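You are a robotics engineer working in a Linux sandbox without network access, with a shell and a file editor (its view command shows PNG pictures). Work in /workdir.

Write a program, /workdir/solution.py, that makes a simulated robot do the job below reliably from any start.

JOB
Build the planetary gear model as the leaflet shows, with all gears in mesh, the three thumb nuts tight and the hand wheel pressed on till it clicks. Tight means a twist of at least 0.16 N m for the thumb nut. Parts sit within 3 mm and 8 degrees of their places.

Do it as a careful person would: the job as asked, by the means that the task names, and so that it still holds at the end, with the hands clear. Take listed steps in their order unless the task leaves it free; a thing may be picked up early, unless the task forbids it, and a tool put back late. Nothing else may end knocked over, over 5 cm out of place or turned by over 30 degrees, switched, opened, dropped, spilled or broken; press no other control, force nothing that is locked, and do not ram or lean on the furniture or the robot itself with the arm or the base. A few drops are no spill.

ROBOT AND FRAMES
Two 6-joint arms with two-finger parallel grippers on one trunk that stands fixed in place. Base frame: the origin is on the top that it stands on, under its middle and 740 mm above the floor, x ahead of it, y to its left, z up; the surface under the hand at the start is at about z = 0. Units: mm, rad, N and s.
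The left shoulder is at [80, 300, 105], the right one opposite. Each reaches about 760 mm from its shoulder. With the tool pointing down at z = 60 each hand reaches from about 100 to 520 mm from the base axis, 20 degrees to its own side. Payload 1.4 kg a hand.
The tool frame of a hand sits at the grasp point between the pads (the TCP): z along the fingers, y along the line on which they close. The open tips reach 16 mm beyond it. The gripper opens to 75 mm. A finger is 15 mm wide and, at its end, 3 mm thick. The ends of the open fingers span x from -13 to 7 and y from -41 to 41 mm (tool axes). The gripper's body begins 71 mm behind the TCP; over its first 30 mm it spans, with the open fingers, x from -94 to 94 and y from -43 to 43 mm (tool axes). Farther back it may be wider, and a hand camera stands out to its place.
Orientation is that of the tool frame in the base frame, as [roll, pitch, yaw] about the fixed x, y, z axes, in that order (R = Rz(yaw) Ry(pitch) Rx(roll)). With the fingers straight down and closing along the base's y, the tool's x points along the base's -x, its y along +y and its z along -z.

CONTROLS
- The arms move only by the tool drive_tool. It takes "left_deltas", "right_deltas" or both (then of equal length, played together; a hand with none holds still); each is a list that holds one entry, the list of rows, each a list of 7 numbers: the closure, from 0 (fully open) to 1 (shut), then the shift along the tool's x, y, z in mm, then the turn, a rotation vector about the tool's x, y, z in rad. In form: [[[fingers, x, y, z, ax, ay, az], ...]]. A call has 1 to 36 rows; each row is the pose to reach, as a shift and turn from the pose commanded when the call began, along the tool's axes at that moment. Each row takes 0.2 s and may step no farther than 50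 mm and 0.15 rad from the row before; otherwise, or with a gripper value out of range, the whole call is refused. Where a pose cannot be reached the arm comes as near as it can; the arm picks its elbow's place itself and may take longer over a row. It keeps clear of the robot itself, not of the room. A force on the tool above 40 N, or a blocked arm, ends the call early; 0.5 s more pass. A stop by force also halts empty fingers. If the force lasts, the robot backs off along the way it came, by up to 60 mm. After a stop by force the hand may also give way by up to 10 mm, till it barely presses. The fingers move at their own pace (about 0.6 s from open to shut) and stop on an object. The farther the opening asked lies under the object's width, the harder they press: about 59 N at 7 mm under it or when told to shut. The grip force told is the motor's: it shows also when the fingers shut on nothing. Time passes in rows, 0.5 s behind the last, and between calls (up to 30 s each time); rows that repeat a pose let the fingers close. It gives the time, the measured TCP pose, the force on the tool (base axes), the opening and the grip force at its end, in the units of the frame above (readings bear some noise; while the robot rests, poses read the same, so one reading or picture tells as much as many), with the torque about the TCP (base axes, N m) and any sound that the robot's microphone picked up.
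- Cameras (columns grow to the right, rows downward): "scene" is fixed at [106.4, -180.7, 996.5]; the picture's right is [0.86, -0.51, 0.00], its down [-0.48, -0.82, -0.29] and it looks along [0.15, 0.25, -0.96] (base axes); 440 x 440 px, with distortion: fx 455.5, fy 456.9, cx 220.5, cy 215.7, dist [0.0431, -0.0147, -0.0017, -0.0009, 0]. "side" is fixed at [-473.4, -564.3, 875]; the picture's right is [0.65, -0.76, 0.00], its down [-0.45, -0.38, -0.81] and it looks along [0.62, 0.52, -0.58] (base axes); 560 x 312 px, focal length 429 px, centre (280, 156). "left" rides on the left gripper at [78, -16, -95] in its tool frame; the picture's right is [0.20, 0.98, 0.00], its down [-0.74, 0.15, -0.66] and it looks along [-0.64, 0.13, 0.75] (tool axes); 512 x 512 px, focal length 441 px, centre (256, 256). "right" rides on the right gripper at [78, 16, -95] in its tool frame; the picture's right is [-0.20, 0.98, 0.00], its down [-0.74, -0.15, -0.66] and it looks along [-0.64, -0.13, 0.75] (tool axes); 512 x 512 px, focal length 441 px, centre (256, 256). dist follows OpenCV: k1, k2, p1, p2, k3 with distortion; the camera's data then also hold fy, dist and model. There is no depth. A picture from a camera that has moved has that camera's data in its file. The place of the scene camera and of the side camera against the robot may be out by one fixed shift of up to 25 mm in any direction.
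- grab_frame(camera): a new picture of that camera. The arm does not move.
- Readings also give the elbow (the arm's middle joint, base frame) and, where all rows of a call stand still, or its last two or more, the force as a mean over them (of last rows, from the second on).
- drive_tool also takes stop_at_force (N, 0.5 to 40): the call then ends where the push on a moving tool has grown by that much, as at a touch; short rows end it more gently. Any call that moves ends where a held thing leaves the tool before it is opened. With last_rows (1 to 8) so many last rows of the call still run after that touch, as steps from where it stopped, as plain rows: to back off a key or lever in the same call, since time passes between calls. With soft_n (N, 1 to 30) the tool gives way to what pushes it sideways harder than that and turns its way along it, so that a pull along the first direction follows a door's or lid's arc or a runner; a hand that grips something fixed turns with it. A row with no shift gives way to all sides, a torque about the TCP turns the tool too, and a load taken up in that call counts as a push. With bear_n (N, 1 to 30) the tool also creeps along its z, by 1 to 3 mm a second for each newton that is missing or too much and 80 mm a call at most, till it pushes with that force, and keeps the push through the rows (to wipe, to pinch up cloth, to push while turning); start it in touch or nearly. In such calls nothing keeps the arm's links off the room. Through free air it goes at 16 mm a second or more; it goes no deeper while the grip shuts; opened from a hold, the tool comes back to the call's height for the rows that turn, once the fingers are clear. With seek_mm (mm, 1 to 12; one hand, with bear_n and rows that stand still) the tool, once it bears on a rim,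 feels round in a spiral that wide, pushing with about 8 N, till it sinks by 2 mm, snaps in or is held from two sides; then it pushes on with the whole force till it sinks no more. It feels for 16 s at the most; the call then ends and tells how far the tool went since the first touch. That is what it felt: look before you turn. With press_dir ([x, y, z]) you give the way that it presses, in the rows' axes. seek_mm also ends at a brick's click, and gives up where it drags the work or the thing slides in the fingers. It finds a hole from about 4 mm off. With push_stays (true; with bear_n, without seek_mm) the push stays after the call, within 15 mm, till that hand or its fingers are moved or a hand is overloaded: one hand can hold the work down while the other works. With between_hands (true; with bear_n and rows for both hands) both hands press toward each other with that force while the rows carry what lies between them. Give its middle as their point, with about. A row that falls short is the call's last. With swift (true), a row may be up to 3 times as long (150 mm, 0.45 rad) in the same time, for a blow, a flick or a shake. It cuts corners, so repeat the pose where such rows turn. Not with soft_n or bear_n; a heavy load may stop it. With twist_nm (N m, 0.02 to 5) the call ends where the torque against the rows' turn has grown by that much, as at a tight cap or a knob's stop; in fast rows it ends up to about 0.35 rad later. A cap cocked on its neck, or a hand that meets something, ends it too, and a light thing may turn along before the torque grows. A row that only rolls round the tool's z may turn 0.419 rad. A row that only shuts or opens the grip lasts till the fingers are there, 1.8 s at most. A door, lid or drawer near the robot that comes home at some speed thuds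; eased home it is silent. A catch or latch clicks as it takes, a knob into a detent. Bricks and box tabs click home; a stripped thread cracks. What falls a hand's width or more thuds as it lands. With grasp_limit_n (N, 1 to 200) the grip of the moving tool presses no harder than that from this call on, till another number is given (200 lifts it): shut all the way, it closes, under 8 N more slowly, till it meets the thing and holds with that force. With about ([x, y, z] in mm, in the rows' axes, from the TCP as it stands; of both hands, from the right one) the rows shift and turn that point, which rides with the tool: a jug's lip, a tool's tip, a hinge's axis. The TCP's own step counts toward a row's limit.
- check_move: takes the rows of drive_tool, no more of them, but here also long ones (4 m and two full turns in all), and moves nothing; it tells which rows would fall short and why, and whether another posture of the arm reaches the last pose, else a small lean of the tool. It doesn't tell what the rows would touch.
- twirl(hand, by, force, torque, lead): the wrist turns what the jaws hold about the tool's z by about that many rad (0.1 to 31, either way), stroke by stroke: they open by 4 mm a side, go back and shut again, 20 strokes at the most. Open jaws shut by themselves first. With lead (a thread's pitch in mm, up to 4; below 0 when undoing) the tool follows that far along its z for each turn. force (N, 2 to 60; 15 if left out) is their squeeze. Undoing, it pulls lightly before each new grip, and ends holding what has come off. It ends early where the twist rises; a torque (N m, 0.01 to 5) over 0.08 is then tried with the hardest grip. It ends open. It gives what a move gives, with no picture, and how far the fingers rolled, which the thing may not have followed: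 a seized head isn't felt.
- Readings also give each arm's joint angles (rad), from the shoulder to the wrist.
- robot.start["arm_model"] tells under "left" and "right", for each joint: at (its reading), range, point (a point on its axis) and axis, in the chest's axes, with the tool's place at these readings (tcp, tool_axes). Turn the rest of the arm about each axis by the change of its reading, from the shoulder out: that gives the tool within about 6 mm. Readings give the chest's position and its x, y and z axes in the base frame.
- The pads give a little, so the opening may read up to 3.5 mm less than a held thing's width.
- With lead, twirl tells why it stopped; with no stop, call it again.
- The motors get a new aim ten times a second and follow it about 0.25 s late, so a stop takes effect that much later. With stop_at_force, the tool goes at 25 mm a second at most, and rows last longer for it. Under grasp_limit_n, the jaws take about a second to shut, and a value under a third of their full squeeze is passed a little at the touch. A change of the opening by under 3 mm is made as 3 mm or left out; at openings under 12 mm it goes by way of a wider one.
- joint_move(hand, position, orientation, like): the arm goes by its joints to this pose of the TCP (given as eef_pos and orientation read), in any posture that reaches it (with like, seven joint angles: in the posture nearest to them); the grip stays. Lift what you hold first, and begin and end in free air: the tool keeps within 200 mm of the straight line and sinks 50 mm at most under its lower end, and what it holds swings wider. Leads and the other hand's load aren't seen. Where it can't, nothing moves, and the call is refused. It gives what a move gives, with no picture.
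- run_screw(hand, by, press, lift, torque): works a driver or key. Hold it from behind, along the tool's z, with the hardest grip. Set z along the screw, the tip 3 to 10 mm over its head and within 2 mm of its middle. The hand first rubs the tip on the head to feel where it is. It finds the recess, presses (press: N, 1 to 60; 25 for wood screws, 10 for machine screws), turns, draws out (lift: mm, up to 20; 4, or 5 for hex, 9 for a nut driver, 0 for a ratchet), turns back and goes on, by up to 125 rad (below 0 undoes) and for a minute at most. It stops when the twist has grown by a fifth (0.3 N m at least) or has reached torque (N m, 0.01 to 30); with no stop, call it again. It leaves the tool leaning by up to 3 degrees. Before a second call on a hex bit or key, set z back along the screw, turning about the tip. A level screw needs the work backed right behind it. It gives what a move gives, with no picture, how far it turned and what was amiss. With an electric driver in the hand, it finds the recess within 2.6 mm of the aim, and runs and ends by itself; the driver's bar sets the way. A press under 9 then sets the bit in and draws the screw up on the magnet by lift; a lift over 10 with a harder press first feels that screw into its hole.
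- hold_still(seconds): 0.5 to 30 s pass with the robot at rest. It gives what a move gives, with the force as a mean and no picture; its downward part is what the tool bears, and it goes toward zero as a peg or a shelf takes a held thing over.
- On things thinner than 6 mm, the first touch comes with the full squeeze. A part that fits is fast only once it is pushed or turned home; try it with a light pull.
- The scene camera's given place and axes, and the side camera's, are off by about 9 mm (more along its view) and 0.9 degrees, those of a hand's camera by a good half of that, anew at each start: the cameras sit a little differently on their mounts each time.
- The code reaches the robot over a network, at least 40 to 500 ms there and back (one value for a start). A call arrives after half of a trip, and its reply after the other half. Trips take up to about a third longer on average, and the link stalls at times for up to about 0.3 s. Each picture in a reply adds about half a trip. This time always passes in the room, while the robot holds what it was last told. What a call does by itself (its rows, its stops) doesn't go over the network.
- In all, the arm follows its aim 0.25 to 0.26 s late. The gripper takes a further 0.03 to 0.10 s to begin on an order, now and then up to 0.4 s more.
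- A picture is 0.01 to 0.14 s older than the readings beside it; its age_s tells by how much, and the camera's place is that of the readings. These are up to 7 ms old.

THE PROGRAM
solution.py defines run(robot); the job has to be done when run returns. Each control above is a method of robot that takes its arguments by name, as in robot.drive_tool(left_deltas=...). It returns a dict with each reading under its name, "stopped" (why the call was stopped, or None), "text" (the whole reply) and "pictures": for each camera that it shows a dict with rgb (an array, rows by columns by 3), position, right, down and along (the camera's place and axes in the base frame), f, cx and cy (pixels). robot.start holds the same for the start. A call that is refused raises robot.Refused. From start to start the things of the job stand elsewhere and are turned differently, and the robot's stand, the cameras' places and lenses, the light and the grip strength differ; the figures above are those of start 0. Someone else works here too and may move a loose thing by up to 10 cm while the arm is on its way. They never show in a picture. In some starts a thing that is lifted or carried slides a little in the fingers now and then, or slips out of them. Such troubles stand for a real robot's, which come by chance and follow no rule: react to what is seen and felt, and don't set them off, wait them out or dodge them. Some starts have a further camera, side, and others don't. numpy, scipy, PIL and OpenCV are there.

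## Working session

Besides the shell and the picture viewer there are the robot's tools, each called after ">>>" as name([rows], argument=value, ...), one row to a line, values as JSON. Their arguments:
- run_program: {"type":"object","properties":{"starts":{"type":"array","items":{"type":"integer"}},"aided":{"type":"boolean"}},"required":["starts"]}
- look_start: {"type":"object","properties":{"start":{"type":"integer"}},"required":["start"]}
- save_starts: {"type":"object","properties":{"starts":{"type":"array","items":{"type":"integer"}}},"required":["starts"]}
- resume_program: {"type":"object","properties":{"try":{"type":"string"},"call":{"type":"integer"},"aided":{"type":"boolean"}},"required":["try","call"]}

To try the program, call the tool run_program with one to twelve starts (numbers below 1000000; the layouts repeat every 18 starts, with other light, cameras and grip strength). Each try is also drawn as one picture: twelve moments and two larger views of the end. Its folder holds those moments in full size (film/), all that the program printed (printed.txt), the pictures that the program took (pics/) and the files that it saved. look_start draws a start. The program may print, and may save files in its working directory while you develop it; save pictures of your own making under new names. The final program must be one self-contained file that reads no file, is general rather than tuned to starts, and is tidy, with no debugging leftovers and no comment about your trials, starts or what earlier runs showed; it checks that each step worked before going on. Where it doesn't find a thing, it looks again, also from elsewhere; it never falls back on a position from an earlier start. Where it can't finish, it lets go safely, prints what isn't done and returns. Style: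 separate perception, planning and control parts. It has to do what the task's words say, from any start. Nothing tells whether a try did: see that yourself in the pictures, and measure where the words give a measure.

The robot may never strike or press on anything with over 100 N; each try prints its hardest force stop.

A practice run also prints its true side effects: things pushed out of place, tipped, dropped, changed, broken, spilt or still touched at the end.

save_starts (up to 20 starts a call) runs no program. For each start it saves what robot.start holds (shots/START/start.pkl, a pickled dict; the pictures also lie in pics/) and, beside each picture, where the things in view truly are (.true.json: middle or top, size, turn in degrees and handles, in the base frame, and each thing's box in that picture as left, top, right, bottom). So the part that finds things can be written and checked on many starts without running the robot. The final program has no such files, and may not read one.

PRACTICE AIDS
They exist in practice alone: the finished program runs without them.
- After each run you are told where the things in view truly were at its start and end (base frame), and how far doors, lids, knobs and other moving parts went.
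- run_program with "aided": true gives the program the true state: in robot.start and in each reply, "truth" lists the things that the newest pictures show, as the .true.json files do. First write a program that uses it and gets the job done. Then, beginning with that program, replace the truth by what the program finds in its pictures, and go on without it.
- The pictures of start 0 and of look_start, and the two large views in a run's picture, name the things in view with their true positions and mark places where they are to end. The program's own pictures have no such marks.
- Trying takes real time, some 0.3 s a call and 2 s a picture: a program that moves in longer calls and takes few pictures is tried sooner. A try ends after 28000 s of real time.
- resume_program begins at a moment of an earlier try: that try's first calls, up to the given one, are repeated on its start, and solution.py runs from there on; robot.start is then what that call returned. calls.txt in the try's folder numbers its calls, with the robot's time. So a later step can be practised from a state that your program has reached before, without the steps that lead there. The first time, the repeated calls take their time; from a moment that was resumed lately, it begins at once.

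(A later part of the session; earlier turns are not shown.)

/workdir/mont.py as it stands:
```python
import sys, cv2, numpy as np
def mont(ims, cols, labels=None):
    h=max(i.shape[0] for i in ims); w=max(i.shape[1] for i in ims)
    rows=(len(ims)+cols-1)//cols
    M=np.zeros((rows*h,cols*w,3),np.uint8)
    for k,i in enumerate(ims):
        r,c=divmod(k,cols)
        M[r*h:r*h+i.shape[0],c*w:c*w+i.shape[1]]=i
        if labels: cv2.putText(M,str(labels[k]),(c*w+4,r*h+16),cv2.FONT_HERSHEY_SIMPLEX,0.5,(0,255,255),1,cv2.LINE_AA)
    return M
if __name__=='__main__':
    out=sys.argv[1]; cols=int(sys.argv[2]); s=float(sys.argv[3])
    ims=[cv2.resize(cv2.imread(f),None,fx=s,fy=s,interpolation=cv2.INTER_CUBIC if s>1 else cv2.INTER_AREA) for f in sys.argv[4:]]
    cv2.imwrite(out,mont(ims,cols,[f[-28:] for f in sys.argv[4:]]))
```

```bash
cd /workdir && cat src/50_plan.py src/60_hand.py
```

```text
# ======================================================================
# Planning: the leaflet's steps, and how to take and carry each part
# ======================================================================

@dataclass(eq=False)
class Step:
    shape: Shape
    at: np.ndarray          # the part's seat, in the base's frame
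    entry: float            # the height of its underside when it first meets its pin
    caught: float           # a height below which it has gone onto its pin
    name: str
    placed: np.ndarray = None       # the part's pose in the base's frame, once it is on its pin
    presses: int = 0
    troubles: int = 0
    avoid: list = field(default_factory=list)       # grasps that have gone wrong

    @property
    def push_fit(self):
        return self.shape in (BEARING, WHEEL)

    @property
    def force(self):
        return 30.0 if self.push_fit else 4.0 if self.shape in (RING, NUT) else 7.0

    @property
    def within(self):
        """How well the part has to be centred for it to go on."""
        return 0.45 if self.shape in (PLANET, RING, BRIDGE) else 0.7

    @property
    def rest(self):
        """The height to which a push brings the part."""
        return 46.3 if self.shape is NUT else self.at[2]


def leaflet():
    centre = [(np.zeros(3), "")]
    posts = [(p, f" on post {k + 1}") for k, p in enumerate(Base.posts)]
    steps = []
    for shape, places, z, entry, caught in (
            (SPACER, [(np.zeros(3), " on the centre pin")], 0, 28, 20), (SPACER, posts, 0, 51, 43), (BEARING, posts, 8, 51, 45),
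            (SUN, centre, 8, 28, 20), (PLANET, posts, 8, 20, 11.5), (RING, centre, 0, 20, 8), (SLEEVE, posts, 15, 51, 43),
            (BRIDGE, centre, 33, 51, 40), (NUT, posts, 39, 51, 47.8), (WHEEL, centre, 44, 54, 50)):
        steps += [Step(shape, p + z * UP, entry, caught, shape.name + where) for p, where in places]
    return steps


def meshed(shape, seat, mounted):
    """A seat, turned as little as it takes for a gear's teeth to fall between those of its neighbours."""
    if shape not in (PLANET, RING):
        return seat
    turns = [PI / 12 - yaw_of(T) if s is SUN else yaw_of(T) for s, T in mounted if s is (SUN if shape is PLANET else PLANET)]
    planet = np.angle(np.exp(12j * np.array(turns)).sum()) / 12
    wanted = planet if shape is PLANET else planet / 3 + PI / 36
    return seat @ pose(rz(wrap(wanted - yaw_of(seat), shape.period)))


# For each part: the width between the pads, and how high above its underside the fingertips end.
GRIPS = {SPACER: (18.0, 1.5), BEARING: (22.0, -1.5), SUN: (15.8, 22.0), PLANET: (40.0, 2.0), RING: (14.5, 7.0),
         SLEEVE: (13.0, 8.0), BRIDGE: (67.0, -1.5), NUT: (24.0, 5.5), WHEEL: (44.0, 12.5)}
CLEAR = 92.0                # a height above everything on the table
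MAST = (0.0, 0.0, -1.0, 48.0, 0.0, 2000.0)
HAND_BODY = np.array([(x, y, -71) for x in np.linspace(-94, 94, 9) for y in (-43, 43)]
                     + [(x, y, -71) for x in (-94, 100) for y in (-20, 0, 20)] + [(-85, 0, -160)])


def grasps(shape, lean, raised=0.0):
    """Poses of the tool, in the part's frame, in which it can hold the part."""
    width, tips = GRIPS[shape]
    height = (tips + raised + 4 + 5 * abs(np.sin(lean))) * UP
    if shape is RING:
        places = [(58.75 * ray(a), a + s * PI / 2) for a in np.arange(0.5, 36, 2) * PI / 18 for s in (1, -1)]
    elif shape is BRIDGE:
        places = [((47 - width / 2) * ray(a), a + s * PI / 2) for a in np.arange(3) * shape.period for s in (1, -1)]
    else:
        places = [(np.zeros(3), a) for a in (np.arange(0.5, 12) * PI / 6 if shape is PLANET else np.arange(24) * PI / 12)]
    back = 2.0 if shape is PLANET else 0.5
    return [pose(tool_axes(heading, lean), p + height) @ shift(back, 0, 4 - TIP) for p, heading in places]


def finger_points(opening):
    """Points on the outside of the lower fingers."""
    rows = []
    for up, back, thick in ((0, -7, 3), (8, -13, 4.3), (16, -19, 5.6), (28, -30, 7.6), (40, -41, 12.5), (53, -53, 18)):
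        rows += [(7, 0, TIP - up), (7, thick, TIP - up), (back / 2, 0.7 * thick, TIP - up), (back, 0, TIP - up), (back, 3, TIP - up)]
    return np.vstack([on_finger(rows, side, opening) for side in (1, -1)])


def hand_points(opening):
    """Points on the outside of the whole hand."""
    roots = [(x, 25, -52) for x in (6, -20, -45, -70)]
    return np.vstack([finger_points(opening), HAND_BODY] + [on_finger(roots, side, opening) for side in (1, -1)])


def on_nut(place, heading):
    """The pose of a tool that turns a nut. It leans, so that the wrist stays nearly over the post."""
    return pose(tool_axes(heading, 0.17), place + (GRIPS[NUT][1] + 4) * UP) @ shift(0.5, 0, 4 - TIP)


WIDEST = 75.0
OPEN_HAND = hand_points(WIDEST)


def opening_for(shape, spare):
    return min(WIDEST, GRIPS[shape][0] + spare)


@dataclass
class Plan:
    hand: "Hand"
    grasp: np.ndarray       # the tool in the part's frame
    goal: np.ndarray        # the part in the world, where it is to go
    cost: float
    relay: bool = False


class Planner:
    def __init__(self, scene, hands):
        self.scene, self.hands = scene, hands
        self.heights, self.tubes = None, []

    def refresh(self, but=None):
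        """Takes note of where things stand now."""
        scene = self.scene
        self.heights = scene.floor.heights()
        self.tubes = [MAST]
        for shape, T in scene.bodies(but):
            lean = np.sin(tilt_of(T))
            for x, y, inner, outer, z0, z1 in shape.tubes():
                outer += (z1 - z0) * lean / 2 + (2.5 if shape in (PLANET, SUN) else 0)
                middle = apply(T, (x, y, (z0 + z1) / 2))
                self.tubes.append((*middle[:2], inner, outer, 0, middle[2] + (z1 - z0) / 2 + outer * lean + shape.crank))

    def floor(self, points):
        on_base = (np.abs(apply(inverse(self.scene.base.pose), points)[:, :2]) < Base.radius + 1).all(1)
        return np.where(on_base, Base.levels[0], self.scene.floor.at(self.heights, points))

    def clearance(self, tool, opening):
        """How near the hand comes to other things when it goes straight down to this pose."""
        points = apply(tool, hand_points(opening))
        x, y, inner, outer, _, top = np.array(self.tubes).T[:, :, None]
        r = np.hypot(points[:, 0] - x, points[:, 1] - y)
        return np.maximum(np.maximum(r - outer, inner - r), points[:, 2] - top).min()

    def headroom(self, tool, opening, level):
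        """How far the fingertips stay above the table, the boards and the slate."""
        points = apply(tool, finger_points(opening + 3)[[0, 1, 3, 4, 30, 31, 33, 34]])
        floor = self.floor(points)
        return (points[:, 2] - (np.maximum(floor, 6) if level in (None, 6) else floor)).min()

    def strain(self, hand, tool, lifts):
        """A cost of having the tool at this pose and at these heights above it; infinite if it cannot."""
        if tool[1, 3] * hand.inward > 135:
            return np.inf
        margin = np.inf
        for lift in lifts:
            u = hand.arm.readings(shift(z=lift) @ tool)
            margin = min(margin, hand.linkage.margin(u))
            if margin < 0.03:
                return np.inf
        gap = self.scene.room.gap(apply(tool, OPEN_HAND))
        if gap < 3:
            return np.inf
        cramped = max(0.0, 110 - norm(apply(tool, [(85, 0, -70), (-35, 0, -110)])[:, :2] - hand.linkage.foot[:2], axis=1).min())
        return 0.08 / margin + 0.15 * u[5] ** 2 + 8 / gap + (cramped / 30) ** 2

    def crowding(self, tool, opening):
        gap = self.clearance(tool, opening)
        return np.inf if gap < 0.5 else 4 / gap

    def picks(self, hand, thing, lean, avoid):
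        """The grasps that a hand can take on a part, with their costs, the best first."""
        shape, found = thing.shape, []
        for k, grasp in enumerate(grasps(shape, lean)):
            tool, opening = thing.pose @ grasp, opening_for(shape, 10)
            raised = max(0.0, 1.2 - self.headroom(tool, opening, thing.level))
            if raised > 6 or any(side == hand.side and norm(to_twist(inverse(T) @ tool)[3:]) < 0.4 for side, T in avoid):
                continue
            grasp = shift(z=raised) @ grasp
            tool = thing.pose @ grasp
            cost = self.strain(hand, tool, (0, 45)) + 0.5 * raised + 3 * abs(lean) + 2 * tilt_of(tool @ pose(POINTING_DOWN)) ** 2
            if cost < np.inf:
                found.append((cost + self.crowding(tool, opening), grasp))
        for cost, grasp in sorted(found, key=lambda item: item[0]):
            tool = thing.pose @ grasp
            nearer = shift(*4 * ray(bearing_of(hand.linkage.foot - tool[:3, 3]))) @ tool
            if cost < np.inf and hand.admits(nearer) and hand.admits(shift(z=45) @ tool):
                yield cost, grasp

    def put(self, hand, shape, grasp, seat, lift):
        """The best turn of a part on a seat for this grasp: its cost and the part's pose."""
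        best = np.inf, seat
        for turn in np.arange(0, 2 * PI - 0.01, max(shape.period, PI / 18) if shape.period else PI / 12):
            goal = seat @ pose(rz(turn))
            tool = goal @ grasp
            if abs(wrap(bearing_of(-tool[:3, 0]) - bearing_of(tool[:3, 3] - hand.linkage.foot))) < 2.2:
                cost = self.strain(hand, tool, (0, lift))
                if cost < best[0]:
                    best = min(best, (cost + self.crowding(tool, opening_for(shape, 7)), goal), key=lambda item: item[0])
        return best

    def transfer(self, hand, thing, seat, lift, leans, avoid=()):
        """The best way for one hand to bring a part to a seat, or None."""
        plans = []
        for lean in leans:
            for cost, grasp in itertools.islice(self.picks(hand, thing, lean, avoid), 4 if thing.shape in (RING, BRIDGE) else 1):
                if not plans or cost < min(plan.cost for plan in plans):
                    more, goal = self.put(hand, thing.shape, grasp, seat, lift)
                    plans += [Plan(hand, grasp, goal, cost + more)] * int(more < np.inf)
        return min(plans, key=lambda plan: plan.cost, default=None)

    def spare_place(self, shape):
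        """A bare place on the table between the arms."""
        floor = self.scene.floor
        points = floor.points[::2, ::2].reshape(-1, 3)
        points = points[(np.abs(points[:, 1]) < 110) & (points[:, 0] > 100) & (points[:, 0] < 330)]
        room = floor.at(floor.room(), points)
        for x, y, _, outer, *_ in self.tubes:
            room = np.minimum(room, np.hypot(points[:, 0] - x, points[:, 1] - y) - outer)
        room = np.minimum(room, np.abs(apply(inverse(self.scene.base.pose), points)[:, :2]).max(1) - Base.radius)
        merit = np.minimum(room - shape.radius, 40) - 0.1 * np.abs(points[:, 1]) - 0.1 * np.abs(points[:, 0] - 200)
        return shift(*points[merit.argmax(), :2])

    def plan(self, step, seat, thing, avoid=()):
        """How to bring a part to its seat: at once, or else first to a place that both hands reach."""
        self.refresh(but=thing)
        leans = (0.0, 0.2, 0.4, -0.2, -0.4, 0.6)
        lift = max(step.entry, Base.post_top) + 12 - step.at[2]
        plans = [self.transfer(hand, thing, seat, lift, leans[:4], avoid) for hand in self.hands]
        best = min(filter(None, plans), key=lambda plan: plan.cost, default=None)
        spare = self.spare_place(step.shape)
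        if (best is None or best.cost > 6) and norm(spare[:2, 3] - thing.position[:2]) > 70:
            for plan in filter(None, (self.transfer(hand, thing, spare, 30, leans, avoid) for hand in self.hands)):
                plan.cost, plan.relay = plan.cost + 4, True
                best = plan if best is None or plan.cost < best.cost else best
        return best

    def put_aside(self, hand):
        """Where a hand can put down what it holds."""
        self.refresh()
        shape, grasp = hand.load.shape, inverse(hand.load.pose)
        cost, goal = self.put(hand, shape, grasp, self.spare_place(shape), 30)
        return Plan(hand, grasp, goal, cost, relay=True)

    def regrip(self, shape, T, avoid):
        """How to get hold of a part that is on its pin, or None."""
        self.refresh()
        plans = [Plan(hand, grasp, T, cost) for hand in self.hands for lean in (0.0, 0.2)
                 for cost, grasp in itertools.islice(self.picks(hand, Thing(shape, T), lean, avoid), 1)]
        return min(plans, key=lambda plan: plan.cost, default=None)

    def stroke(self, place):
        """The hand that can turn a nut farthest at one go, and its headings from the first to the last."""
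        strokes = []
        for hand in self.hands:
            headings = bearing_of(place - hand.linkage.foot) + np.arange(1.75, -1.8, -0.14)
            tools = [on_nut(place, heading) for heading in headings]
            margins = [hand.linkage.margin(hand.arm.readings(T)) if self.strain(hand, T, (0,)) < np.inf else 0 for T in tools]
            for _, run in itertools.groupby(zip(headings, margins), key=lambda item: item[1] > 0.08):
                run = np.array(list(run))
                run = run[max(0, len(run) - 22) // 2:][:22]
                strokes += [(np.minimum(run[:, 1], 0.2).sum(), hand, run[:, 0])] * int(run[0, 1] > 0.08 and len(run) > 3)
        return max(strokes, key=lambda stroke: stroke[0], default=(0, None, None))[1:]

# ======================================================================
# Control: moving one hand
# ======================================================================

class Trouble(Exception):
    """A step went wrong. The text says how; `place` is where a part went missing."""

    def __init__(self, text, place=None):
        super().__init__(text)
        self.place = place


class Hand:
    def __init__(self, robot, side):
        self.robot, self.side, self.room = robot, side, Room()
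        start = robot.start
        self.linkage = Linkage(start["arm_model"][side], np.array(start["chest position"]))
        self.inward = -1 if side == "left" else 1
        self.u, self.slack, self.jitter = None, np.zeros(6), np.zeros(6)
        self.load, self.clicked = None, False
        self.offsets = [np.zeros(3)]    # how far the poses that come with pictures lie from the readings
        self.note(start)
        self.closure = float(np.clip(1 - self.opening / WIDEST, 0, 1))
        self.arm = ArmModel(self.linkage, side, measure_mount([Picture(start["pictures"][side])], side, self.opening))

    def note(self, reply, passed=()):
        """Takes in the readings of a reply; `passed` are the joint angles on the way there."""
        key = self.side + "_"
        self.told = np.array(reply[key + "eef_pos"])
        self.reading = pose(Rotation.from_euler("xyz", reply[key + "orientation"]).as_matrix(), self.told + np.median(self.offsets, 0))
        self.opening, self.force = reply[key + "grip_width"], np.array(reply[key + "contact_force"])
        self.torque = np.array(reply[key + "wrist_torque"])
        self.stopped = reply.get("stopped")
        self.clicked |= "click" in reply.get("text", "")
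        self.fell_short = any("out of reach" in name for name in reply)
        for u in [*passed, self.linkage.angles(self.reading)]:
            if u is not None:
                if self.u is not None:
                    self.slack = np.clip(self.slack + (u - self.u) / ArmModel.PLAY, -1, 1)
                self.u = u
        if self.load and self.opening < 0.6 * self.load.width:
            shape, self.load = self.load.shape, None
            raise Trouble(f"the {shape.name} has slipped from the fingers", self.tool[:3, 3])

    @property
    def tool(self):
        return self.arm.tool(self.u, self.slack) @ from_twist(self.jitter)

    def drive(self, rows, **options):
        """Plays rows of twists from the commanded pose."""
        rows = [[self.closure, *map(float, row)] for row in rows]
        return self.robot.drive_tool(**{self.side + "_deltas": [rows]}, **options)

    def follow(self, path, **options):
        """Goes through poses, given as they would be read. Tells whether it got to the end."""
        longest = 0.44 if options.get("swift") else 0.148
        while path:
            path = self.straight(self.reading, path[0], 45) + path[1:]
            rows = np.array([to_twist(inverse(self.reading) @ T) for T in path[:36]])
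            count = 1 + int(np.cumprod(norm(np.diff(rows[:, 3:], axis=0), axis=1) < longest).sum())
            reply = self.drive(rows[:count], **options)
            self.note(reply, [] if reply.get("stopped") else [self.linkage.angles(T) for T in path[:count - 1]])
            if self.stopped or self.fell_short:
                return False
            path = path[count:]
        return True

    def trace(self, poses, **options):
        """Goes through true poses that lie close together."""
        return self.follow([self.linkage.chain(self.aim(T))[0] for T in poses], **options)

    def aim(self, T):
        """The joint readings that put the tool at T."""
        T = T @ inverse(from_twist(self.jitter))
        u = self.arm.readings(T, self.slack)
        if u is not None:
            u = self.arm.readings(T, np.clip(self.slack + (u - self.u) / ArmModel.PLAY, -1, 1))
        if self.linkage.margin(u) < -0.01:
            raise Trouble(f"the {self.side} hand cannot reach a pose")
        return u

    def admits(self, T):
        """Whether the hand keeps clear of the robot's own body at a pose that it can reach."""
        if norm(T[:2, 3] - self.linkage.foot[:2]) > 200 and norm(T[:2, 3]) > 230:
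            return True
        row = to_twist(inverse(self.reading) @ self.linkage.chain(self.arm.readings(T))[0])
        text = self.robot.check_move(**{self.side + "_deltas": [[[0.0, *map(float, row)]]]})["text"]
        return "robot's body" not in text or "no clear posture" not in text

    def straight(self, start, goal, step):
        move = to_twist(inverse(start) @ goal)
        n = int(max(norm(move[:3]) / step, norm(move[3:]) / 0.12)) + 1
        return [start @ from_twist(move * k / n) for k in range(1, n + 1)]

    def move(self, *goals, step=30.0, **options):
        """Goes in straight lines through true poses."""
        path = [self.reading]
        for T in goals:
            path += self.straight(path[-1], self.linkage.chain(self.aim(T))[0], step)
        if not self.follow(path[1:], **options) and self.stopped:
            raise Trouble(f"the {self.side} hand was stopped: {self.stopped}")

    def settle(self, goal, within=0.6, tries=3):
        """Comes down onto a true pose. The joints stick, so each try ends with the same descent."""
        if norm(self.tool[:3, 3] - goal[:3, 3]) > 3:
            self.move(goal, step=6)
        for _ in range(tries):
            miss = self.tool[:3, 3] - goal[:3, 3]
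            if norm(miss[:2]) < within and abs(miss[2]) < 2 * within:
                break
            self.move(*(shift(*0.3 * miss + z * UP) @ goal for z in (7, 7, 3.5, 0)))

    def way_down(self):
        """The direction, in the axes of the rows, in which the tool truly goes straight down."""
        way = (inverse(self.reading) @ self.linkage.chain(self.aim(shift(z=-20) @ self.tool))[0])[:3, 3]
        return [float(x) for x in way / norm(way)]

    def press(self, force, seconds):
        """Goes straight down until it pushes with this force."""
        self.note(self.drive(np.zeros((int(np.clip(5 * seconds, 5, 36)), 6)), bear_n=force, press_dir=self.way_down()))

    def rise(self, by):
        """Goes straight up by this much, or as far as the arm can."""
        here = self.tool
        for z in np.arange(by, 4, -5):
            if self.linkage.margin(self.arm.readings(shift(z=z) @ here)) > 0.02:
                return self.move(shift(z=min(z, 10)) @ here, shift(z=z) @ here, step=12)

    def swing(self, start, goal):
        """A way between two joint readings along which the tool's height changes evenly."""
        ends = [self.linkage.chain(u)[0] for u in (start, goal)]
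        for n in itertools.count(1):
            path = [self.linkage.chain(start + (goal - start) * s)[0] for s in np.linspace(0, 1, n + 1)]
            for T, z in zip(path, np.linspace(ends[0][2, 3], ends[1][2, 3], n + 1)):
                T[2, 3] = z
            steps = np.array([to_twist(inverse(a) @ b) for a, b in zip(path, path[1:])])
            if norm(steps[:, :3], axis=1).max() < 45 and norm(steps[:, 3:], axis=1).max() < 0.125:
                return path[1:]

    def underside(self):
        """The lowest points of the fingers and of their load."""
        points = np.array([(x, y, TIP) for x in (-7, 7) for y in (-41, 41)])
        if self.load:
            points = np.r_[points, apply(self.load.pose, arc(self.load.shape.radius, 0, self.load.shape.radius / 2)[:, :3])]
        return points

    def lowest(self, T):
        return apply(T, self.underside())[:, 2].min()

    def aloft(self, T):
        """A pose above T that is clear of everything, drawn in or leaned out as far as the arm needs."""
        T = shift(y=-self.room.overlap(T[:3, 3], max(75, norm(self.underside(), axis=1).max() + 5))) @ T
        out = bearing_of(T[:3, 3] - self.linkage.foot)
        changes = itertools.product(range(-90, 150, 10), np.arange(0, 0.8, 0.1))
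        for back, lean in sorted(changes, key=lambda c: abs(c[0]) + 200 * c[1]):
            above = pose(rz(out) @ ry(-lean) @ rz(-out) @ T[:3, :3], T[:3, 3] - back * ray(out))
            above[2, 3] += max(0.0, CLEAR - self.lowest(above))
            roomy = norm(above[:2, 3] - self.linkage.foot[:2]) > 140
            if roomy and self.linkage.margin(self.arm.readings(above)) > 0.015 and self.admits(above):
                return above
        raise Trouble(f"the {self.side} hand cannot rise from a pose")

    def route(self, start, goal):
        """A swing between two joint readings, drawn in on the way if it would come near the furniture."""
        for way in range(2):
            ends = [start, goal]
            if way:
                turn = (start[0] + goal[0]) / 2
                middle = pose(tool_axes(turn + (start[5] + goal[5]) / 2), self.linkage.foot + 170 * ray(turn) + 45 * UP)
                ends.insert(1, self.aim(middle))
            path = [T for a, b in zip(ends, ends[1:]) for T in self.swing(a, b)]
            tools = [self.arm.tool(u, 0.0) for u in map(self.linkage.angles, path) if u is not None]
            gaps = [self.room.gap(apply(T, self.underside())) for T in tools]
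            if min(gaps, default=np.inf) >= min(6, *gaps[:1], *gaps[-1:]):
                break
        return path

    def travel(self, goal):
        """Rises, swings over, and comes down to a true pose."""
        for _ in range(3):
            here, path = self.tool, [self.reading]
            self.jitter = np.zeros(6)
            if self.lowest(here) < CLEAR - 5:
                path += self.straight(path[-1], self.linkage.chain(self.aim(self.aloft(here)))[0], 35)
            low = self.lowest(goal) < CLEAR
            path += self.route(self.linkage.angles(path[-1]), self.aim(self.aloft(goal) if low else goal))
            if low:
                path += self.straight(path[-1], self.linkage.chain(self.aim(goal))[0], 20)
            if self.follow(path[1:]) or not self.stopped and norm(self.tool[:3, 3] - goal[:3, 3]) < 8:
                return
            if self.stopped:
                break
        raise Trouble(f"the {self.side} hand was stopped on its way: {self.stopped or 'out of reach'}")

    def grip(self, opening, force=200):
        self.closure = float(np.clip(1 - opening / WIDEST, 0, 1))
        self.note(self.drive([np.zeros(6)], grasp_limit_n=force))

    def let_go(self, spare=8.0):
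        self.load = None
        self.grip(self.opening + spare)

    def feel(self):
        self.note(self.robot.hold_still(seconds=0.6))

    def frame(self):
        return self.robot.grab_frame(camera=self.side)["pictures"][self.side]

    def view(self):
        picture = Picture(self.frame(), self.arm.balance)
        picture.mask_gripper(self.arm.mount, self.opening)
        reading = picture.reported @ inverse(nominal_mount(self.side))
        self.offsets = self.offsets[-8:] + [reading[:3, 3] - self.told]
        u = self.linkage.angles(reading)
        if u is not None:
            self.u, self.reading = u, reading
        return View(self.arm, self.u, self.slack, picture)

    def carried(self, view):
        """The part in the fingers, if any, as a list of (shape, pose)."""
        return [(self.load.shape, view.tool @ self.load.pose)] if self.load else []

    def post(self, reach, angle, height=140.0):
        """A pose high above the table, at this distance from the arm's foot and this angle toward the other arm."""
        heading = self.inward * np.radians(angle)
        return pose(tool_axes(heading), (*(self.linkage.foot + reach * ray(heading))[:2], height))

    def can_go(self, T):
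        roomy = self.room.gap(apply(T, OPEN_HAND)) > 10 and T[1, 3] * self.inward < 135
        return roomy and self.linkage.margin(self.arm.readings(T)) > 0.06

    def lookout(self, point, turn=0.0, lean=0.0, roll=0.0, distance=90.0):
        """A pose, high above the table, from which the camera sees a point."""
        heading = bearing_of(point - self.linkage.foot)
        R = tool_axes(heading + turn, lean, roll)
        for back in sorted(range(-60, 250, 10), key=abs):
            T = pose(R, point - R @ (-45, 0, distance) - back * ray(heading + turn / 2))
            T[2, 3] = max(T[2, 3], 125)
            if self.can_go(T) and norm(T[:2, 3] - self.linkage.foot[:2]) > 100:
                return T
        return None

    def park(self):
        if norm(self.tool[:3, 3] - self.post(170, -5)[:3, 3]) > 40:
            self.travel(self.post(170, -5))
```

```bash
cd /workdir && cat src/70_survey.py src/80_job.py
```

```text
# ======================================================================
# Control: looking for things
# ======================================================================

class Scout:
    """Moves the hand cameras about to calibrate the arms and to find the parts."""

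    FIND = ((200, 25), (200, 55), (300, 45), (300, 20), (120, 60), (200, 0), (330, 60))
    BASE_VIEWS = ((0, 0, 0, 90), (1.0, 0, 0, 90), (-1.0, 0, 0, 90), (-0.5, 0.3, 0.3, 130), (0.5, 0.3, -0.3, 130), (0, 0.35, 0, 170))
    SWEEP = ((340, 50), (340, 25), (340, 0), (320, -20), (220, -35), (220, 0), (220, 85), (120, 105), (120, 55), (120, 5), (120, -45))
    SPOTS = [np.array([x, y, 0.0]) for x in (110, 250, 390) for y in range(-520, 640, 145)]

    def __init__(self, scene, hands, steps):
        self.scene, self.hands, self.steps = scene, hands, steps

    def call(self, hand):
        """Has the other hand make room for this one."""
        for other in self.hands:
            if other is not hand:
                other.park()

    def nearest(self, point):
        hand = min(self.hands, key=lambda h: norm(point[:2] - h.linkage.foot[:2]))
        self.call(hand)
        return hand

    def needed(self, shape):
        return sum(step.shape is shape and step.placed is None for step in self.steps)

    def lacking(self):
        found = [t.shape for t in self.scene.parts if trust(t) > 0.25 and self.scene.missed(t) < 2]
        return {shape for shape in LOOKS if found.count(shape) < self.needed(shape)}

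    def look(self, hand, parts=None):
        """Takes a picture and brings the map up to date with it."""
        view = hand.view()
        self.scene.observe(view, hand.carried(view), parts)
        hand.jitter = view.jitter
        return view

    def watch(self, hand):
        """Takes a picture in which the base should be seen where it is believed to be."""
        view, scene = self.look(hand, []), self.scene
        score = scene.base.scores.get(view.number, 1.0)
        if scene.base not in view.fits and score < 0.35 and not scene.refind_base(view, hand.carried(view)) and score < 0.2:
            raise Trouble("the base is not where it was")
        hand.jitter = view.jitter
        return view

    def visit(self, hand, T):
        """Looks from a pose, if the hand can go there."""
        if T is None or self.scene.base and not hand.can_go(T):
            return None
        hand.travel(T)
        view = self.look(hand)
        view.picture.forget()
        return view

    def calibrate(self, hand):
        """Measures the camera's place on the hand, then the arm's errors from views of the base."""
        self.call(hand)
        pictures = []
        for reach, angle in ((220, 10), (130, 40), (130, 5), (200, 25)):
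            hand.travel(hand.post(reach, angle))
            pictures.append(Picture(hand.frame()))
        hand.arm.seen_mount = measure_mount(pictures, hand.side, hand.opening)
        hand.arm.set(hand.arm.x)
        for reach, angle in self.FIND * 2:
            if hand.arm not in self.scene.greys:
                self.visit(hand, hand.post(reach, angle))
        if hand.arm not in self.scene.greys:
            raise Trouble(f"the {hand.side} camera does not find the base")
        for view in self.BASE_VIEWS:
            self.visit(hand, hand.lookout(self.scene.base.position, *view))

    def survey(self):
        scene = self.scene
        for hand in self.hands:
            self.calibrate(hand)
            if hand.side == "left":
                for turn in (0.0, 0.5):
                    self.visit(hand, hand.lookout(scene.room.bench[:3, 3] * (1, 1, 0) - (50, 50, 0), turn))
                scene.room.find_bench(scene.map.views[-2:])
            for reach, angle in self.SWEEP:
                self.visit(hand, hand.post(reach, angle))
        for view in scene.map.views:
            if view.arm in scene.greys:
                view.picture.balance = view.arm.balance
                scene.observe(view)
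                scene.explore(view, LOOKS)
                view.picture.forget()
        scene.weed()
        scene.settle()
        self.confirm([t for t in scene.parts if trust(t) < 0.6])
        self.search()

    def confirm(self, things):
        """Looks at doubtful parts from two more sides."""
        for thing in things:
            hand = self.nearest(thing.position)
            for turn in (0.6, -0.6):
                self.visit(hand, hand.lookout(thing.position, turn))
        self.scene.weed()
        self.scene.settle()

    def search(self, near=None, turns=(0.0,)):
        """Looks round a point, and then all over the table, until no part is lacking."""
        scene = self.scene
        if near is None:
            coverage = scene.floor.coverage()
            spots = sorted(self.SPOTS, key=lambda spot: scene.floor.at(coverage, spot))
        else:
            near = near * (1, 1, 0)
            spots = [near, *(near + 80 * ray(k * PI / 2) for k in range(4)), *sorted(self.SPOTS, key=lambda spot: norm(spot - near))]
        for turn, spot in itertools.product(turns, spots):
            shapes, known = self.lacking(), scene.parts
            if not shapes:
                return
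            hand = self.nearest(spot)
            view = self.visit(hand, hand.lookout(spot, turn))
            if view:
                for raised in (0, 22, 40) if norm(spot - scene.base.position) < 170 else (0,):
                    scene.explore(view, shapes, raised)
                self.confirm([t for t in scene.parts if t not in known])

    def base_views(self, hand):
        """Views of the base from one side after another. If it has been moved, it is found again."""
        found = False
        for k in range(len(self.BASE_VIEWS) + len(self.FIND)):
            wide = k - len(self.BASE_VIEWS)
            T = hand.lookout(self.scene.base.position, *self.BASE_VIEWS[k]) if wide < 0 else hand.post(*self.FIND[wide])
            view = self.visit(hand, T)
            if view and (self.scene.base in view.fits or self.scene.refind_base(view, hand.carried(view), anywhere=True)):
                found = True
                yield view
        if not found:
            raise Trouble("the base is not to be found")


# ======================================================================
# Control: taking parts and putting them on
# ======================================================================

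class Fitter:
    PITCH = 1.25            # of the posts' thread
    TWIST = 0.23            # N m with which a nut is tightened, over what it takes to run it down

    def __init__(self, scene, scout, planner):
        self.scene, self.scout, self.planner = scene, scout, planner

    def close_on(self, hand, shape, T, grasp):
        """Lowers the open fingers round a part at T and shuts them."""
        hand.move(T @ grasp, step=4)
        short = (inverse(T) @ hand.tool)[2, 3] - grasp[2, 3]
        if short > 4.5:
            raise Trouble(f"the fingers do not get down round the {shape.name}", T[:3, 3])
        if short > 0.8:
            hand.move(T @ grasp)
        miss = to_twist(inverse(hand.tool) @ T @ grasp)
        expected = from_twist(miss * (1, 0, 1, 0, 1, 0)) @ inverse(grasp)
        hand.grip(0)
        if abs(hand.opening + 1.5 - GRIPS[shape][0]) > 3:
            hand.grip(max(hand.opening + 6, opening_for(shape, 10)))
            raise Trouble(f"the fingers have not closed on the {shape.name}", T[:3, 3])
        hand.load = Load(shape, expected, expected, hand.opening)

    def clear_off(self, hand, least=0.0):
        """Goes straight up, by at least this much, until the hand and its load are above the posts."""
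        over_base = norm(hand.tool[:2, 3] - self.scene.base.position[:2]) < 110
        hand.rise(max(least, (Base.levels[0] + Base.post_top + 14 if over_base else 40) - hand.lowest(hand.tool)))

    def take(self, plan, thing):
        hand, shape, scene = plan.hand, thing.shape, self.scene
        self.scout.call(hand)
        hand.closure = 0.0
        hand.travel(shift(z=45) @ thing.pose @ plan.grasp)
        thing = scene.renew(thing, (3, 3, 3, 0.05, 0.05, 0.1))
        above = shape.height - GRIPS[shape][1] + 7
        try:
            for k in range(2):
                if thing not in self.scout.look(hand).fits:
                    raise Trouble(f"the {shape.name} is not where it was seen", thing.position)
                if k:
                    hand.grip(opening_for(shape, 10))
                hand.settle(thing.pose @ shift(z=above - 3 * k) @ plan.grasp, tries=2 * k, within=1.0)
            self.close_on(hand, shape, thing.pose, plan.grasp)
        except Trouble:
            scene.misses.append(thing.position)
            raise
        finally:
            scene.map.remove(thing)
        self.clear_off(hand, 40)

    def set_down(self, plan):
        hand, shape = plan.hand, plan.hand.load.shape
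        hand.travel(shift(z=20) @ plan.goal @ inverse(hand.load.pose))
        self.scene.fit_held(self.scout.look(hand), hand.load)
        for z in (6, -1.5):
            hand.move(shift(z=z) @ plan.goal @ inverse(hand.load.pose), step=5)
        T = hand.tool @ hand.load.pose
        self.scene.note_part(shape, pose(rz(yaw_of(T)), T[:3, 3] * (1, 1, 0)))
        hand.let_go()
        self.clear_off(hand, 35)

    def sight(self, hand, seat):
        """Measures the base, the part in the hand and the gears it must mesh with. Gives the seat, turned to suit these."""
        view, shape = self.scout.watch(hand), hand.load.shape
        self.scene.fit_held(view, hand.load)
        if shape in (PLANET, RING):
            seated = [on for _, on in self.scene.fit_gears(view, hand.carried(view))]
            if shape is RING and not all(seated):
                raise Trouble("a planet gear seems to be off its seat")
        return meshed(shape, seat, self.scene.model.mounted)

    def over(self, hand, seat, height):
        """The tool's pose that holds its part over a seat, this high above the slate."""
        return self.scene.base.pose @ shift(z=height - seat[2, 3]) @ seat @ inverse(hand.load.pose)

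    def height(self, hand):
        return (inverse(self.scene.base.pose) @ hand.tool @ hand.load.pose)[2, 3]

    def align(self, hand, step, seat, aside):
        """Brings the part in the hand just over its pin, or a little aside of it, until a picture shows it there."""
        for k in range(5):
            within = step.within * (1 + k / 8)
            hand.settle(self.over(hand, aside @ seat, step.entry + 3), 0.8 * within)
            seat = self.sight(hand, seat)
            miss = to_twist(inverse(self.scene.base.pose @ aside @ seat) @ hand.tool @ hand.load.pose)
            if norm(miss[:2]) < within and abs(miss[5]) * step.shape.radius * bool(step.shape.period) < 1.5 * within:
                break
        return seat

    def push(self, hand, step):
        """Pushes the part in the hand down for as long as it goes. Gives the height at which it ends."""
        height = self.height(hand)
        for _ in range(5):
            before = height
            hand.press(step.force, 2 + max(0.0, height - step.rest) / min(14, 1.3 * step.force))
            if step.push_fit:
                hand.press(3, 1.6)
            height = self.height(hand)
            if height < step.rest + 1.5 or height > before - 3 or not step.push_fit and height > step.entry - 8:
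                break
        return height

    def leave(self, hand, step, seat, height):
        """Lets go of a part on its pin, and looks how it sits."""
        shape, scene = step.shape, self.scene
        step.placed = shift(z=max(0.0, height - seat[2, 3])) @ seat
        hand.let_go()
        self.clear_off(hand, shape.height + shape.crank - GRIPS[shape][1] + 10)
        view = self.scout.watch(hand)
        found = scene.find_on_pin(view, shape, seat, step.entry)
        step.placed = step.placed if found is None else found
        scene.fit_gears(view, [(shape, scene.base.pose @ step.placed)])

    def mount(self, step, plan):
        hand, scene = plan.hand, self.scene
        seat = inverse(scene.base.pose) @ plan.goal
        hand.travel(self.over(hand, seat, max(65, step.entry + 12)))
        scene.renew(scene.base, (1, 1, 5, 0.05, 0.05, 0.01))
        seat = self.sight(hand, seat)
        hand.move(self.over(hand, seat, max(59, step.entry + 9)), self.over(hand, seat, step.entry + 9), step=8)
        for attempt in range(7):
            seat = self.align(hand, step, seat, shift(*0.6 * (attempt > 1) * ray(2.4 * attempt)))
            hand.clicked = False
            height = self.push(hand, step)
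            if height < step.caught:
                return self.leave(hand, step, seat, height)
            hand.move(*(self.over(hand, seat, step.entry + z) for z in (16, 16, 12, 9)), step=8)
        raise Trouble(f"the {step.name} does not go on")

    def press_again(self, step):
        """Takes hold of a part that stands too high on its pin, and pushes it once more."""
        scene, shape = self.scene, step.shape
        plan = self.planner.regrip(shape, scene.base.pose @ step.placed, step.avoid)
        if not plan:
            raise Trouble(f"no hand can get at the {step.name}")
        hand = plan.hand
        self.scout.call(hand)
        hand.grip(opening_for(shape, 9))
        hand.travel(scene.base.pose @ shift(z=max(15, 62 - step.placed[2, 3])) @ step.placed @ plan.grasp)
        self.scout.watch(hand)
        hand.settle(scene.base.pose @ shift(z=shape.height - GRIPS[shape][1] + 4) @ step.placed @ plan.grasp, 1.0, 2)
        self.close_on(hand, shape, scene.base.pose @ step.placed, plan.grasp)
        self.leave(hand, step, pose(step.placed[:3, :3], step.at), self.push(hand, step))

    def nut_place(self, step):
        return apply(self.scene.base.pose, step.placed[:3, 3])

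    def look_at_nut(self, hand, step):
        self.scene.renew(self.scene.base, (1.5, 1.5, 1, 0.01, 0.01, 0.02))
        T, fit = self.scene.fit_mounted(self.scout.watch(hand), NUT, step.placed, lift=1.5)
        if fit.score > 0.35:
            step.placed[2, 3] = T[2, 3]

    def turn_nut(self, hand, step, angles, **options):
        """Turns the shut hand clockwise about the post through these angles. Gives how far it has turned."""
        axis, start = shift(*self.nut_place(step)), hand.tool
        hand.trace([axis @ pose(rz(-a), -a * self.PITCH / 2 / PI * UP) @ inverse(axis) @ start for a in angles], **options)
        return (0.1 - yaw_of(hand.tool @ inverse(start))) % (2 * PI) - 0.1

    def snug(self, hand, step, running, most):
        """Turns a nut on in small steps with the hardest grip, until the wrist bears the twist asked for."""
        hand.grip(0)
        turned, twists = 0.0, [0.0]
        while turned < most and len(twists) < 30 and min(twists[-2:]) < self.TWIST:
            turned += self.turn_nut(hand, step, [0.05] * 3)
            twists.append(hand.torque[2] - running)
        return turned, min(twists[-2:]) >= self.TWIST or np.median(twists[-7:]) > 0.8 * self.TWIST

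    def tighten(self, step):
        """Runs a nut down stroke by stroke, and tightens it."""
        hand, headings = self.planner.stroke(self.nut_place(step))
        if not hand:
            raise Trouble(f"no hand can turn the {step.name}")
        self.scout.call(hand)
        turns = headings[0] - headings
        turned, frictions, heights, stiff = turns[len(turns) // 2], [], [], False
        hand.grip(opening_for(NUT, 9))
        hand.travel(on_nut(self.nut_place(step) + 20 * UP, headings[0] - turned))
        self.look_at_nut(hand, step)
        hand.move(on_nut(self.nut_place(step), headings[0] - turned), step=8)
        for stroke in range(int(110 / turns[-1])):
            back = np.linspace(turned, 0, int(abs(turned) / 0.36) + 2)
            if not hand.trace([on_nut(self.nut_place(step), headings[0] - a) for a in [*back, 0]], swift=True) and hand.stopped:
                raise Trouble(f"the {hand.side} hand was stopped: {hand.stopped}")
            if stroke % 3 == 0 or step.placed[2, 3] < step.at[2] + 0.5:
                self.look_at_nut(hand, step)
                heights.append(step.placed[2, 3])
            hand.settle(on_nut(self.nut_place(step), headings[0]), 1.4, 1)
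            stalled = len(heights) > 1 and heights[-1] > heights[-2] - 0.08 * turns[-1]
            down = step.placed[2, 3] < step.at[2] + 2.2
            tight = False
            if stiff or stalled and down:
                turned, tight = self.snug(hand, step, np.clip(np.median(frictions or [0.06]), 0.03, 0.15), min(1.0, turns[-1]))
                stiff, heights = False, heights[-1:]
            else:
                hand.grip(0, force=25)
                if abs(hand.opening + 1 - GRIPS[NUT][0]) > 3:
                    raise Trouble(f"the fingers have not closed on the {step.name}")
                pressing = dict(bear_n=5, press_dir=hand.way_down()) if stalled else {}
                turned = self.turn_nut(hand, step, turns[1:], twist_nm=0.12, **pressing)
                stiff = bool(hand.stopped)
                frictions += [hand.torque[2]] * (not stiff)
            step.placed[2, 3] = max(step.at[2], step.placed[2, 3] - turned * self.PITCH / 2 / PI)
            hand.grip(opening_for(NUT, 9))
            if tight:
                self.clear_off(hand)
                if not down:
                    raise Trouble(f"the {step.name} jams on its thread")
                return
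        raise Trouble(f"the {step.name} does not get tight")


# ======================================================================
# Control: the job, step by step
# ======================================================================

class Job:
    def __init__(self, robot):
        self.hands = [Hand(robot, side) for side in ("left", "right")]
        self.scene = Scene(hand.arm for hand in self.hands)
        for hand in self.hands:
            hand.room = self.scene.room
        self.steps, self.done = leaflet(), []
        self.scout = Scout(self.scene, self.hands, self.steps)
        self.planner = Planner(self.scene, self.hands)
        self.fitter = Fitter(self.scene, self.scout, self.planner)
        self.errors = (Trouble, robot.Refused, np.linalg.LinAlgError)

    def choose(self, step):
        """The plan for a step, and the part to take for it."""
        scene = self.scene
        things = sorted((t for t in scene.parts if t.shape is step.shape), key=lambda t: scene.missed(t) - trust(t))
        seat = scene.base.pose @ meshed(step.shape, shift(*step.at), scene.model.mounted)
        if not things:
            raise Trouble(f"no {step.shape.name} is to be seen")
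        for avoid in (step.avoid, []):
            plans = [(self.planner.plan(step, seat, thing, avoid), thing) for thing in things[:self.scout.needed(step.shape)]]
            if any(plan for plan, _ in plans):
                return min(((plan, thing) for plan, thing in plans if plan), key=lambda item: item[0].cost + 3 * scene.missed(item[1]))
        raise Trouble(f"no {step.shape.name} is within reach")

    def bring(self, step):
        """Puts a step's part on its pin, by way of the other hand if need be."""
        for _ in range(3):
            self.scene.map.fold()
            plan, thing = self.choose(step)
            step.avoid.append((plan.hand.side, thing.pose @ plan.grasp))
            self.fitter.take(plan, thing)
            if not plan.relay:
                self.fitter.mount(step, plan)
            else:
                self.fitter.set_down(plan)
            step.avoid.pop()
            if not plan.relay:
                return
        raise Trouble(f"the {step.name} cannot be brought to the base")

    def advance(self, step):
        """Does what a step needs next."""
        if step.placed is None:
            return self.bring(step)
        excess = step.placed[2, 3] - step.rest
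        silent = step.shape is WHEEL and not any(hand.clicked for hand in self.hands)
        if (excess > (2.2 if step.shape is NUT else 1.2) or silent) and step.presses < 2 + step.push_fit:
            step.presses += 1
            return self.fitter.press_again(step)
        if excess > 2.5 and step.shape is not NUT:
            step.presses = 0
            if not step.push_fit:
                self.scene.note_part(step.shape, self.scene.base.pose @ step.placed)
                step.placed = None
            raise Trouble(f"the {step.name} does not go down to its seat")
        if silent:
            print("The hand wheel is down on its shaft, but no click was heard.")
        if step.shape is NUT:
            self.fitter.tighten(step)
        self.scene.model.mounted.append((step.shape, pose(step.placed[:3, :3], step.at)))
        self.done.append(self.steps.pop(0))
        if step.shape is RING:
            self.check_planets()

    def check_planets(self):
        """Looks whether the ring has tipped a planet gear, and if so puts its step back on the list."""
        votes = {k: [] for k, step in enumerate(self.done) if step.shape is PLANET}
        for view in itertools.islice(self.scout.base_views(self.scout.nearest(self.scene.base.position)), 3):
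            for k, seated in self.scene.fit_gears(view):
                votes[k].append(seated)
            if all(any(seated) for seated in votes.values()):
                return
        for k in sorted((k for k, seated in votes.items() if seated and not any(seated)), reverse=True):
            step = self.done.pop(k)
            step.placed, step.presses = shift(z=2) @ self.scene.model.mounted.pop(k)[1], 0
            step.troubles += 1
            self.steps.insert(0, step)

    def get_clear(self, step):
        """Brings the hands up from their work. A part that is caught on its pin is left there."""
        for hand in self.hands:
            hand.feel()
            if hand.load:
                T = inverse(self.scene.base.pose) @ hand.tool @ hand.load.pose
                if norm(T[:2, 3] - step.at[:2]) < 4 and T[2, 3] < step.caught:
                    step.placed = pose(rz(yaw_of(T)), (*step.at[:2], max(T[2, 3], step.at[2])))
                    hand.let_go()
            elif hand.closure == 1 and hand.opening > 5:
                hand.let_go()
            self.fitter.clear_off(hand)

    def recover(self, step, place):
        """After a trouble: frees the hands, and finds out anew where the base and the parts are."""
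        self.get_clear(step)
        hand = next((hand for hand in self.hands if hand.load), None)
        if hand:
            next(self.scout.base_views(hand))
            self.fitter.set_down(self.planner.put_aside(hand))
        for hand in self.hands:
            hand.grip(WIDEST)
        if place is None or norm(place - self.scene.base.position) < 150:
            self.check_pin(step)
        if step.shape is RING:
            self.check_planets()
        urgent = step.placed is None and not any(t.shape is step.shape and not self.scene.missed(t) for t in self.scene.parts)
        self.scout.search(place, (0.0, 0.8, -0.8) if urgent else (0.0,))

    def check_pin(self, step):
        """Looks whether a step's part is on its pin."""
        found, sure = [], step.placed is not None
        for view in itertools.islice(self.scout.base_views(self.scout.nearest(self.scene.base.position)), 3):
            if not sure and step.shape not in self.scout.lacking():
                return
            found.append(self.scene.find_on_pin(view, step.shape, shift(*step.at), step.entry))
        found = [T for T in found if T is not None]
        if len(found) > 1:
            step.placed = sorted(found, key=lambda T: T[2, 3])[len(found) // 2]

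    def build(self):
        trouble = None
        while self.steps:
            step = self.steps[0]
            try:
                if trouble:
                    self.recover(step, getattr(trouble, "place", None))
                    trouble = None
                else:
                    self.advance(step)
            except self.errors as error:
                print(f"{step.name}: {error}")
                trouble, step.troubles = error, step.troubles + 1
            if step.troubles > 8:
                raise Trouble(f"the {step.name} has gone wrong too often")

    def stand_back(self):
        """Puts down what the hands hold, and takes them clear of the work."""
        if self.steps and self.scene.base:
            with contextlib.suppress(*self.errors):
                self.get_clear(self.steps[0])
        for hand in self.hands:
            with contextlib.suppress(*self.errors):
                if hand.load:
                    self.fitter.set_down(self.planner.put_aside(hand))
            with contextlib.suppress(*self.errors):
                hand.park()


def run(robot):
    job = Job(robot)
    try:
        job.scout.survey()
        job.build()
    except job.errors as error:
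        print(f"Stopped: {error}.")
    job.stand_back()
    print("Not done: " + ", ".join(step.name for step in job.steps) + "." if job.steps else "The gear model is built.")
```

```bash
cd /workdir && ls runs | tail -8; ls -la runs/$(ls runs | tail -1) | head -20; du -sh runs; df -h . | tail -1; python3 -m pyflakes core.py 2>&1 | head; cat ed.py ovc.py; free -m; nproc
```

```text
026_start5
027_start5
028_start5
029_start5
030_start5
031_start5
032_start5
033_start5
total 1032
drwxr-xr-x  4 agent agent    4096 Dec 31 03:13 .
drwxr-xr-x 47 agent agent    4096 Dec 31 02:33 ..
-rw-r--r--  1 agent agent   18166 Jan  1  1970 calls.txt
drwxr-xr-x  2 agent agent    4096 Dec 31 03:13 film
-rw-r--r--  1 agent agent 1001705 Jan  1  1970 film.png
-rw-r--r--  1 agent agent    5745 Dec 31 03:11 log.txt
drwxr-xr-x  2 agent agent    4096 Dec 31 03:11 pics
-rw-r--r--  1 agent agent      52 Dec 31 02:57 printed.txt
-rw-r--r--  1 agent agent      88 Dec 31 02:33 solution.py
1.7G	runs
/dev/vda        252G  3.2G   78G   4% /
python3.13: No module named pyflakes
def edit(p,*pairs):
    p='/workdir/'+p
    s=open(p).read()
    for a,b in pairs:
        assert s.count(a)==1,(p,a,s.count(a))
        s=s.replace(a,b)
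    open(p,'w').write(s)
def between(p,a,b,new):
    p='/workdir/'+p
    s=open(p).read(); assert s.count(a)==1,(a,s.count(a)); i=s.index(a); j=s.index(b,i) if b else len(s)
    open(p,'w').write(s[:i]+new+s[j:])
import cv2,glob,sys
sys.path.insert(0,'/workdir')
from mont import mont
# usage: ovc.py cols scale x0 y0 x1 y1 files
a=sys.argv; x0,y0,x1,y1=map(int,a[3:7]); s=float(a[2])
cv2.imwrite('/workdir/view/a.png',mont([cv2.resize(cv2.imread(f)[y0:y1,x0:x1],None,fx=s,fy=s,interpolation=cv2.INTER_CUBIC if s>1 else cv2.INTER_AREA) for f in a[7:]],int(a[1]),[f.split('/')[-1] for f in a[7:]]))
               total        used        free      shared  buff/cache   available
Mem:            3984         335        3646          13         225        3648
Swap:              0           0           0
2
```

```bash
cd /workdir && cat truth.py; d=runs/$(ls runs | tail -1); head -c 1500 $d/calls.txt; echo; tail -c 1200 $d/calls.txt; ls -la runs/*/state_*.gz | tail -5; grep -h SOUND runs/*/log.txt runs/*/printed.txt | cut -c1-250 | sed 's/^\[[0-9]*\]//' | sort | uniq -c | sort -rn | head
```

```text
import json,glob,pickle,collections
for s in range(18):
    T={}
    for f in glob.glob(f'shots/{s}/pics/*.true.json'):
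        for t in json.load(open(f))['things']:
            T[(t['name'],tuple(t['centre']))]=t
    d=pickle.load(open(f'shots/{s}/start.pkl','rb'))
    print('==',s,list(d['pictures']),d['left_eef_pos'],d['right_eef_pos'],d['left_orientation'],d['chest position'])
    G=collections.defaultdict(list)
    for (n,c),t in T.items(): G[n].append(t)
    for n in sorted(G):
        print('  ',n,G[n][0]['size'],' '.join('(%d,%d,%d|%d%s)'%(*t['centre'],t['yaw'],' t%d'%t['tilt'] if t['tilt'] else '') for t in G[n]))
1 1.6 s drive_tool
2 2.8 s drive_tool
3 2.9 s grab_frame
4 4.6 s drive_tool
5 4.7 s grab_frame
6 6.4 s drive_tool
7 6.5 s grab_frame
8 7.8 s drive_tool
9 8.0 s grab_frame
10 8.9 s drive_tool
11 9.0 s grab_frame
12 11.2 s drive_tool
13 11.3 s grab_frame
14 13.1 s drive_tool
15 13.2 s grab_frame
16 15.6 s drive_tool
17 15.7 s grab_frame
18 19.0 s drive_tool
19 20.5 s drive_tool
20 20.6 s grab_frame
21 22.6 s drive_tool
22 22.7 s grab_frame
23 25.3 s drive_tool
24 25.4 s grab_frame
25 27.2 s drive_tool
26 27.4 s grab_frame
27 28.8 s drive_tool
28 28.9 s grab_frame
29 30.5 s drive_tool
30 30.6 s grab_frame
31 32.2 s drive_tool
32 32.3 s grab_frame
33 33.6 s drive_tool
34 33.8 s grab_frame
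35 35.2 s drive_tool
36 35.3 s grab_frame
37 37.0 s drive_tool
38 37.1 s grab_frame
39 40.2 s drive_tool
40 40.3 s grab_frame
41 41.9 s drive_tool
42 42.0 s grab_frame
43 44.3 s drive_tool
44 44.4 s grab_frame
45 46.7 s drive_tool
46 46.8 s grab_frame
47 49.0 s drive_tool
48 49.1 s grab_frame
49 51.1 s drive_tool
50 52.3 s drive_tool
51 52.4 s grab_frame
52 54.1 s drive_tool
53 54.2 s grab_frame
54 55.9 s drive_tool
55 56.0 s grab_frame
56 57.2 s drive_tool
57 57.4 s grab_frame
58 58.4 s drive_tool
59 58.5 s grab_frame
60 60.5 s drive_tool
61 60.7 s grab_frame
62 62.7 s drive_tool
63 62.8 s grab_frame
64 65.2 s drive_tool
65 65.4 s grab_frame
66 68.6 s drive_tool
67 70.0 s drive_tool
68 70.2 s grab_frame
69 72.2 s drive_tool
70 72.3 s grab_frame
71 74.8 s drive_tool
72 74.9 s grab_frame
73 76.5 
747 1025.2 s hold_still
748 1025.3 s grab_frame
749 1026.4 s drive_tool
750 1027.5 s hold_still
751 1027.7 s grab_frame
752 1028.7 s drive_tool
753 1030.2 s drive_tool
754 1031.6 s drive_tool
755 1033.0 s drive_tool
756 1034.0 s drive_tool
757 1035.2 s hold_still
758 1035.3 s grab_frame
759 1045.0 s drive_tool
760 1046.1 s hold_still
761 1046.2 s grab_frame
762 1047.3 s drive_tool
763 1048.4 s hold_still
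764 1048.5 s grab_frame
765 1050.2 s drive_tool
766 1051.0 s drive_tool
767 1052.4 s drive_tool
768 1053.9 s drive_tool
769 1054.9 s drive_tool
770 1056.0 s hold_still
771 1056.2 s grab_frame
772 1063.9 s drive_tool
773 1065.0 s hold_still
774 1065.1 s grab_frame
775 1066.0 s drive_tool
776 1067.1 s hold_still
777 1067.2 s grab_frame
778 1069.1 s drive_tool
779 1070.5 s drive_tool
780 1072.0 s drive_tool
781 1073.4 s drive_tool
782 1074.4 s drive_tool
783 1075.6 s hold_still
784 1075.7 s grab_frame
785 1082.2 s drive_tool
786 1083.3 s hold_still
787 1083.4 s grab_frame
788 1084.5 s drive_tool
789 1085.6 s hold_still
790 1085.7 s grab_frame
791 1087.4 s drive_tool
792 1088.8 s drive_tool
793 1090.2 s drive_tool
794 1091.3 s drive_tool
795 1092.4 s hold_still
796 1092.5 s grab_frame
-rw-r--r-- 1 agent agent  892183 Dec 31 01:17 runs/026_start5/state_531.gz
-rw-r--r-- 1 agent agent  870421 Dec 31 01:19 runs/026_start5/state_562.gz
-rw-r--r-- 1 agent agent  850586 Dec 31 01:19 runs/026_start5/state_583.gz
-rw-r--r-- 1 agent agent  850476 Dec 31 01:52 runs/027_start5/state_655.gz
-rw-r--r-- 1 agent agent  851868 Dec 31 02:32 runs/032_start5/state_705.gz
```

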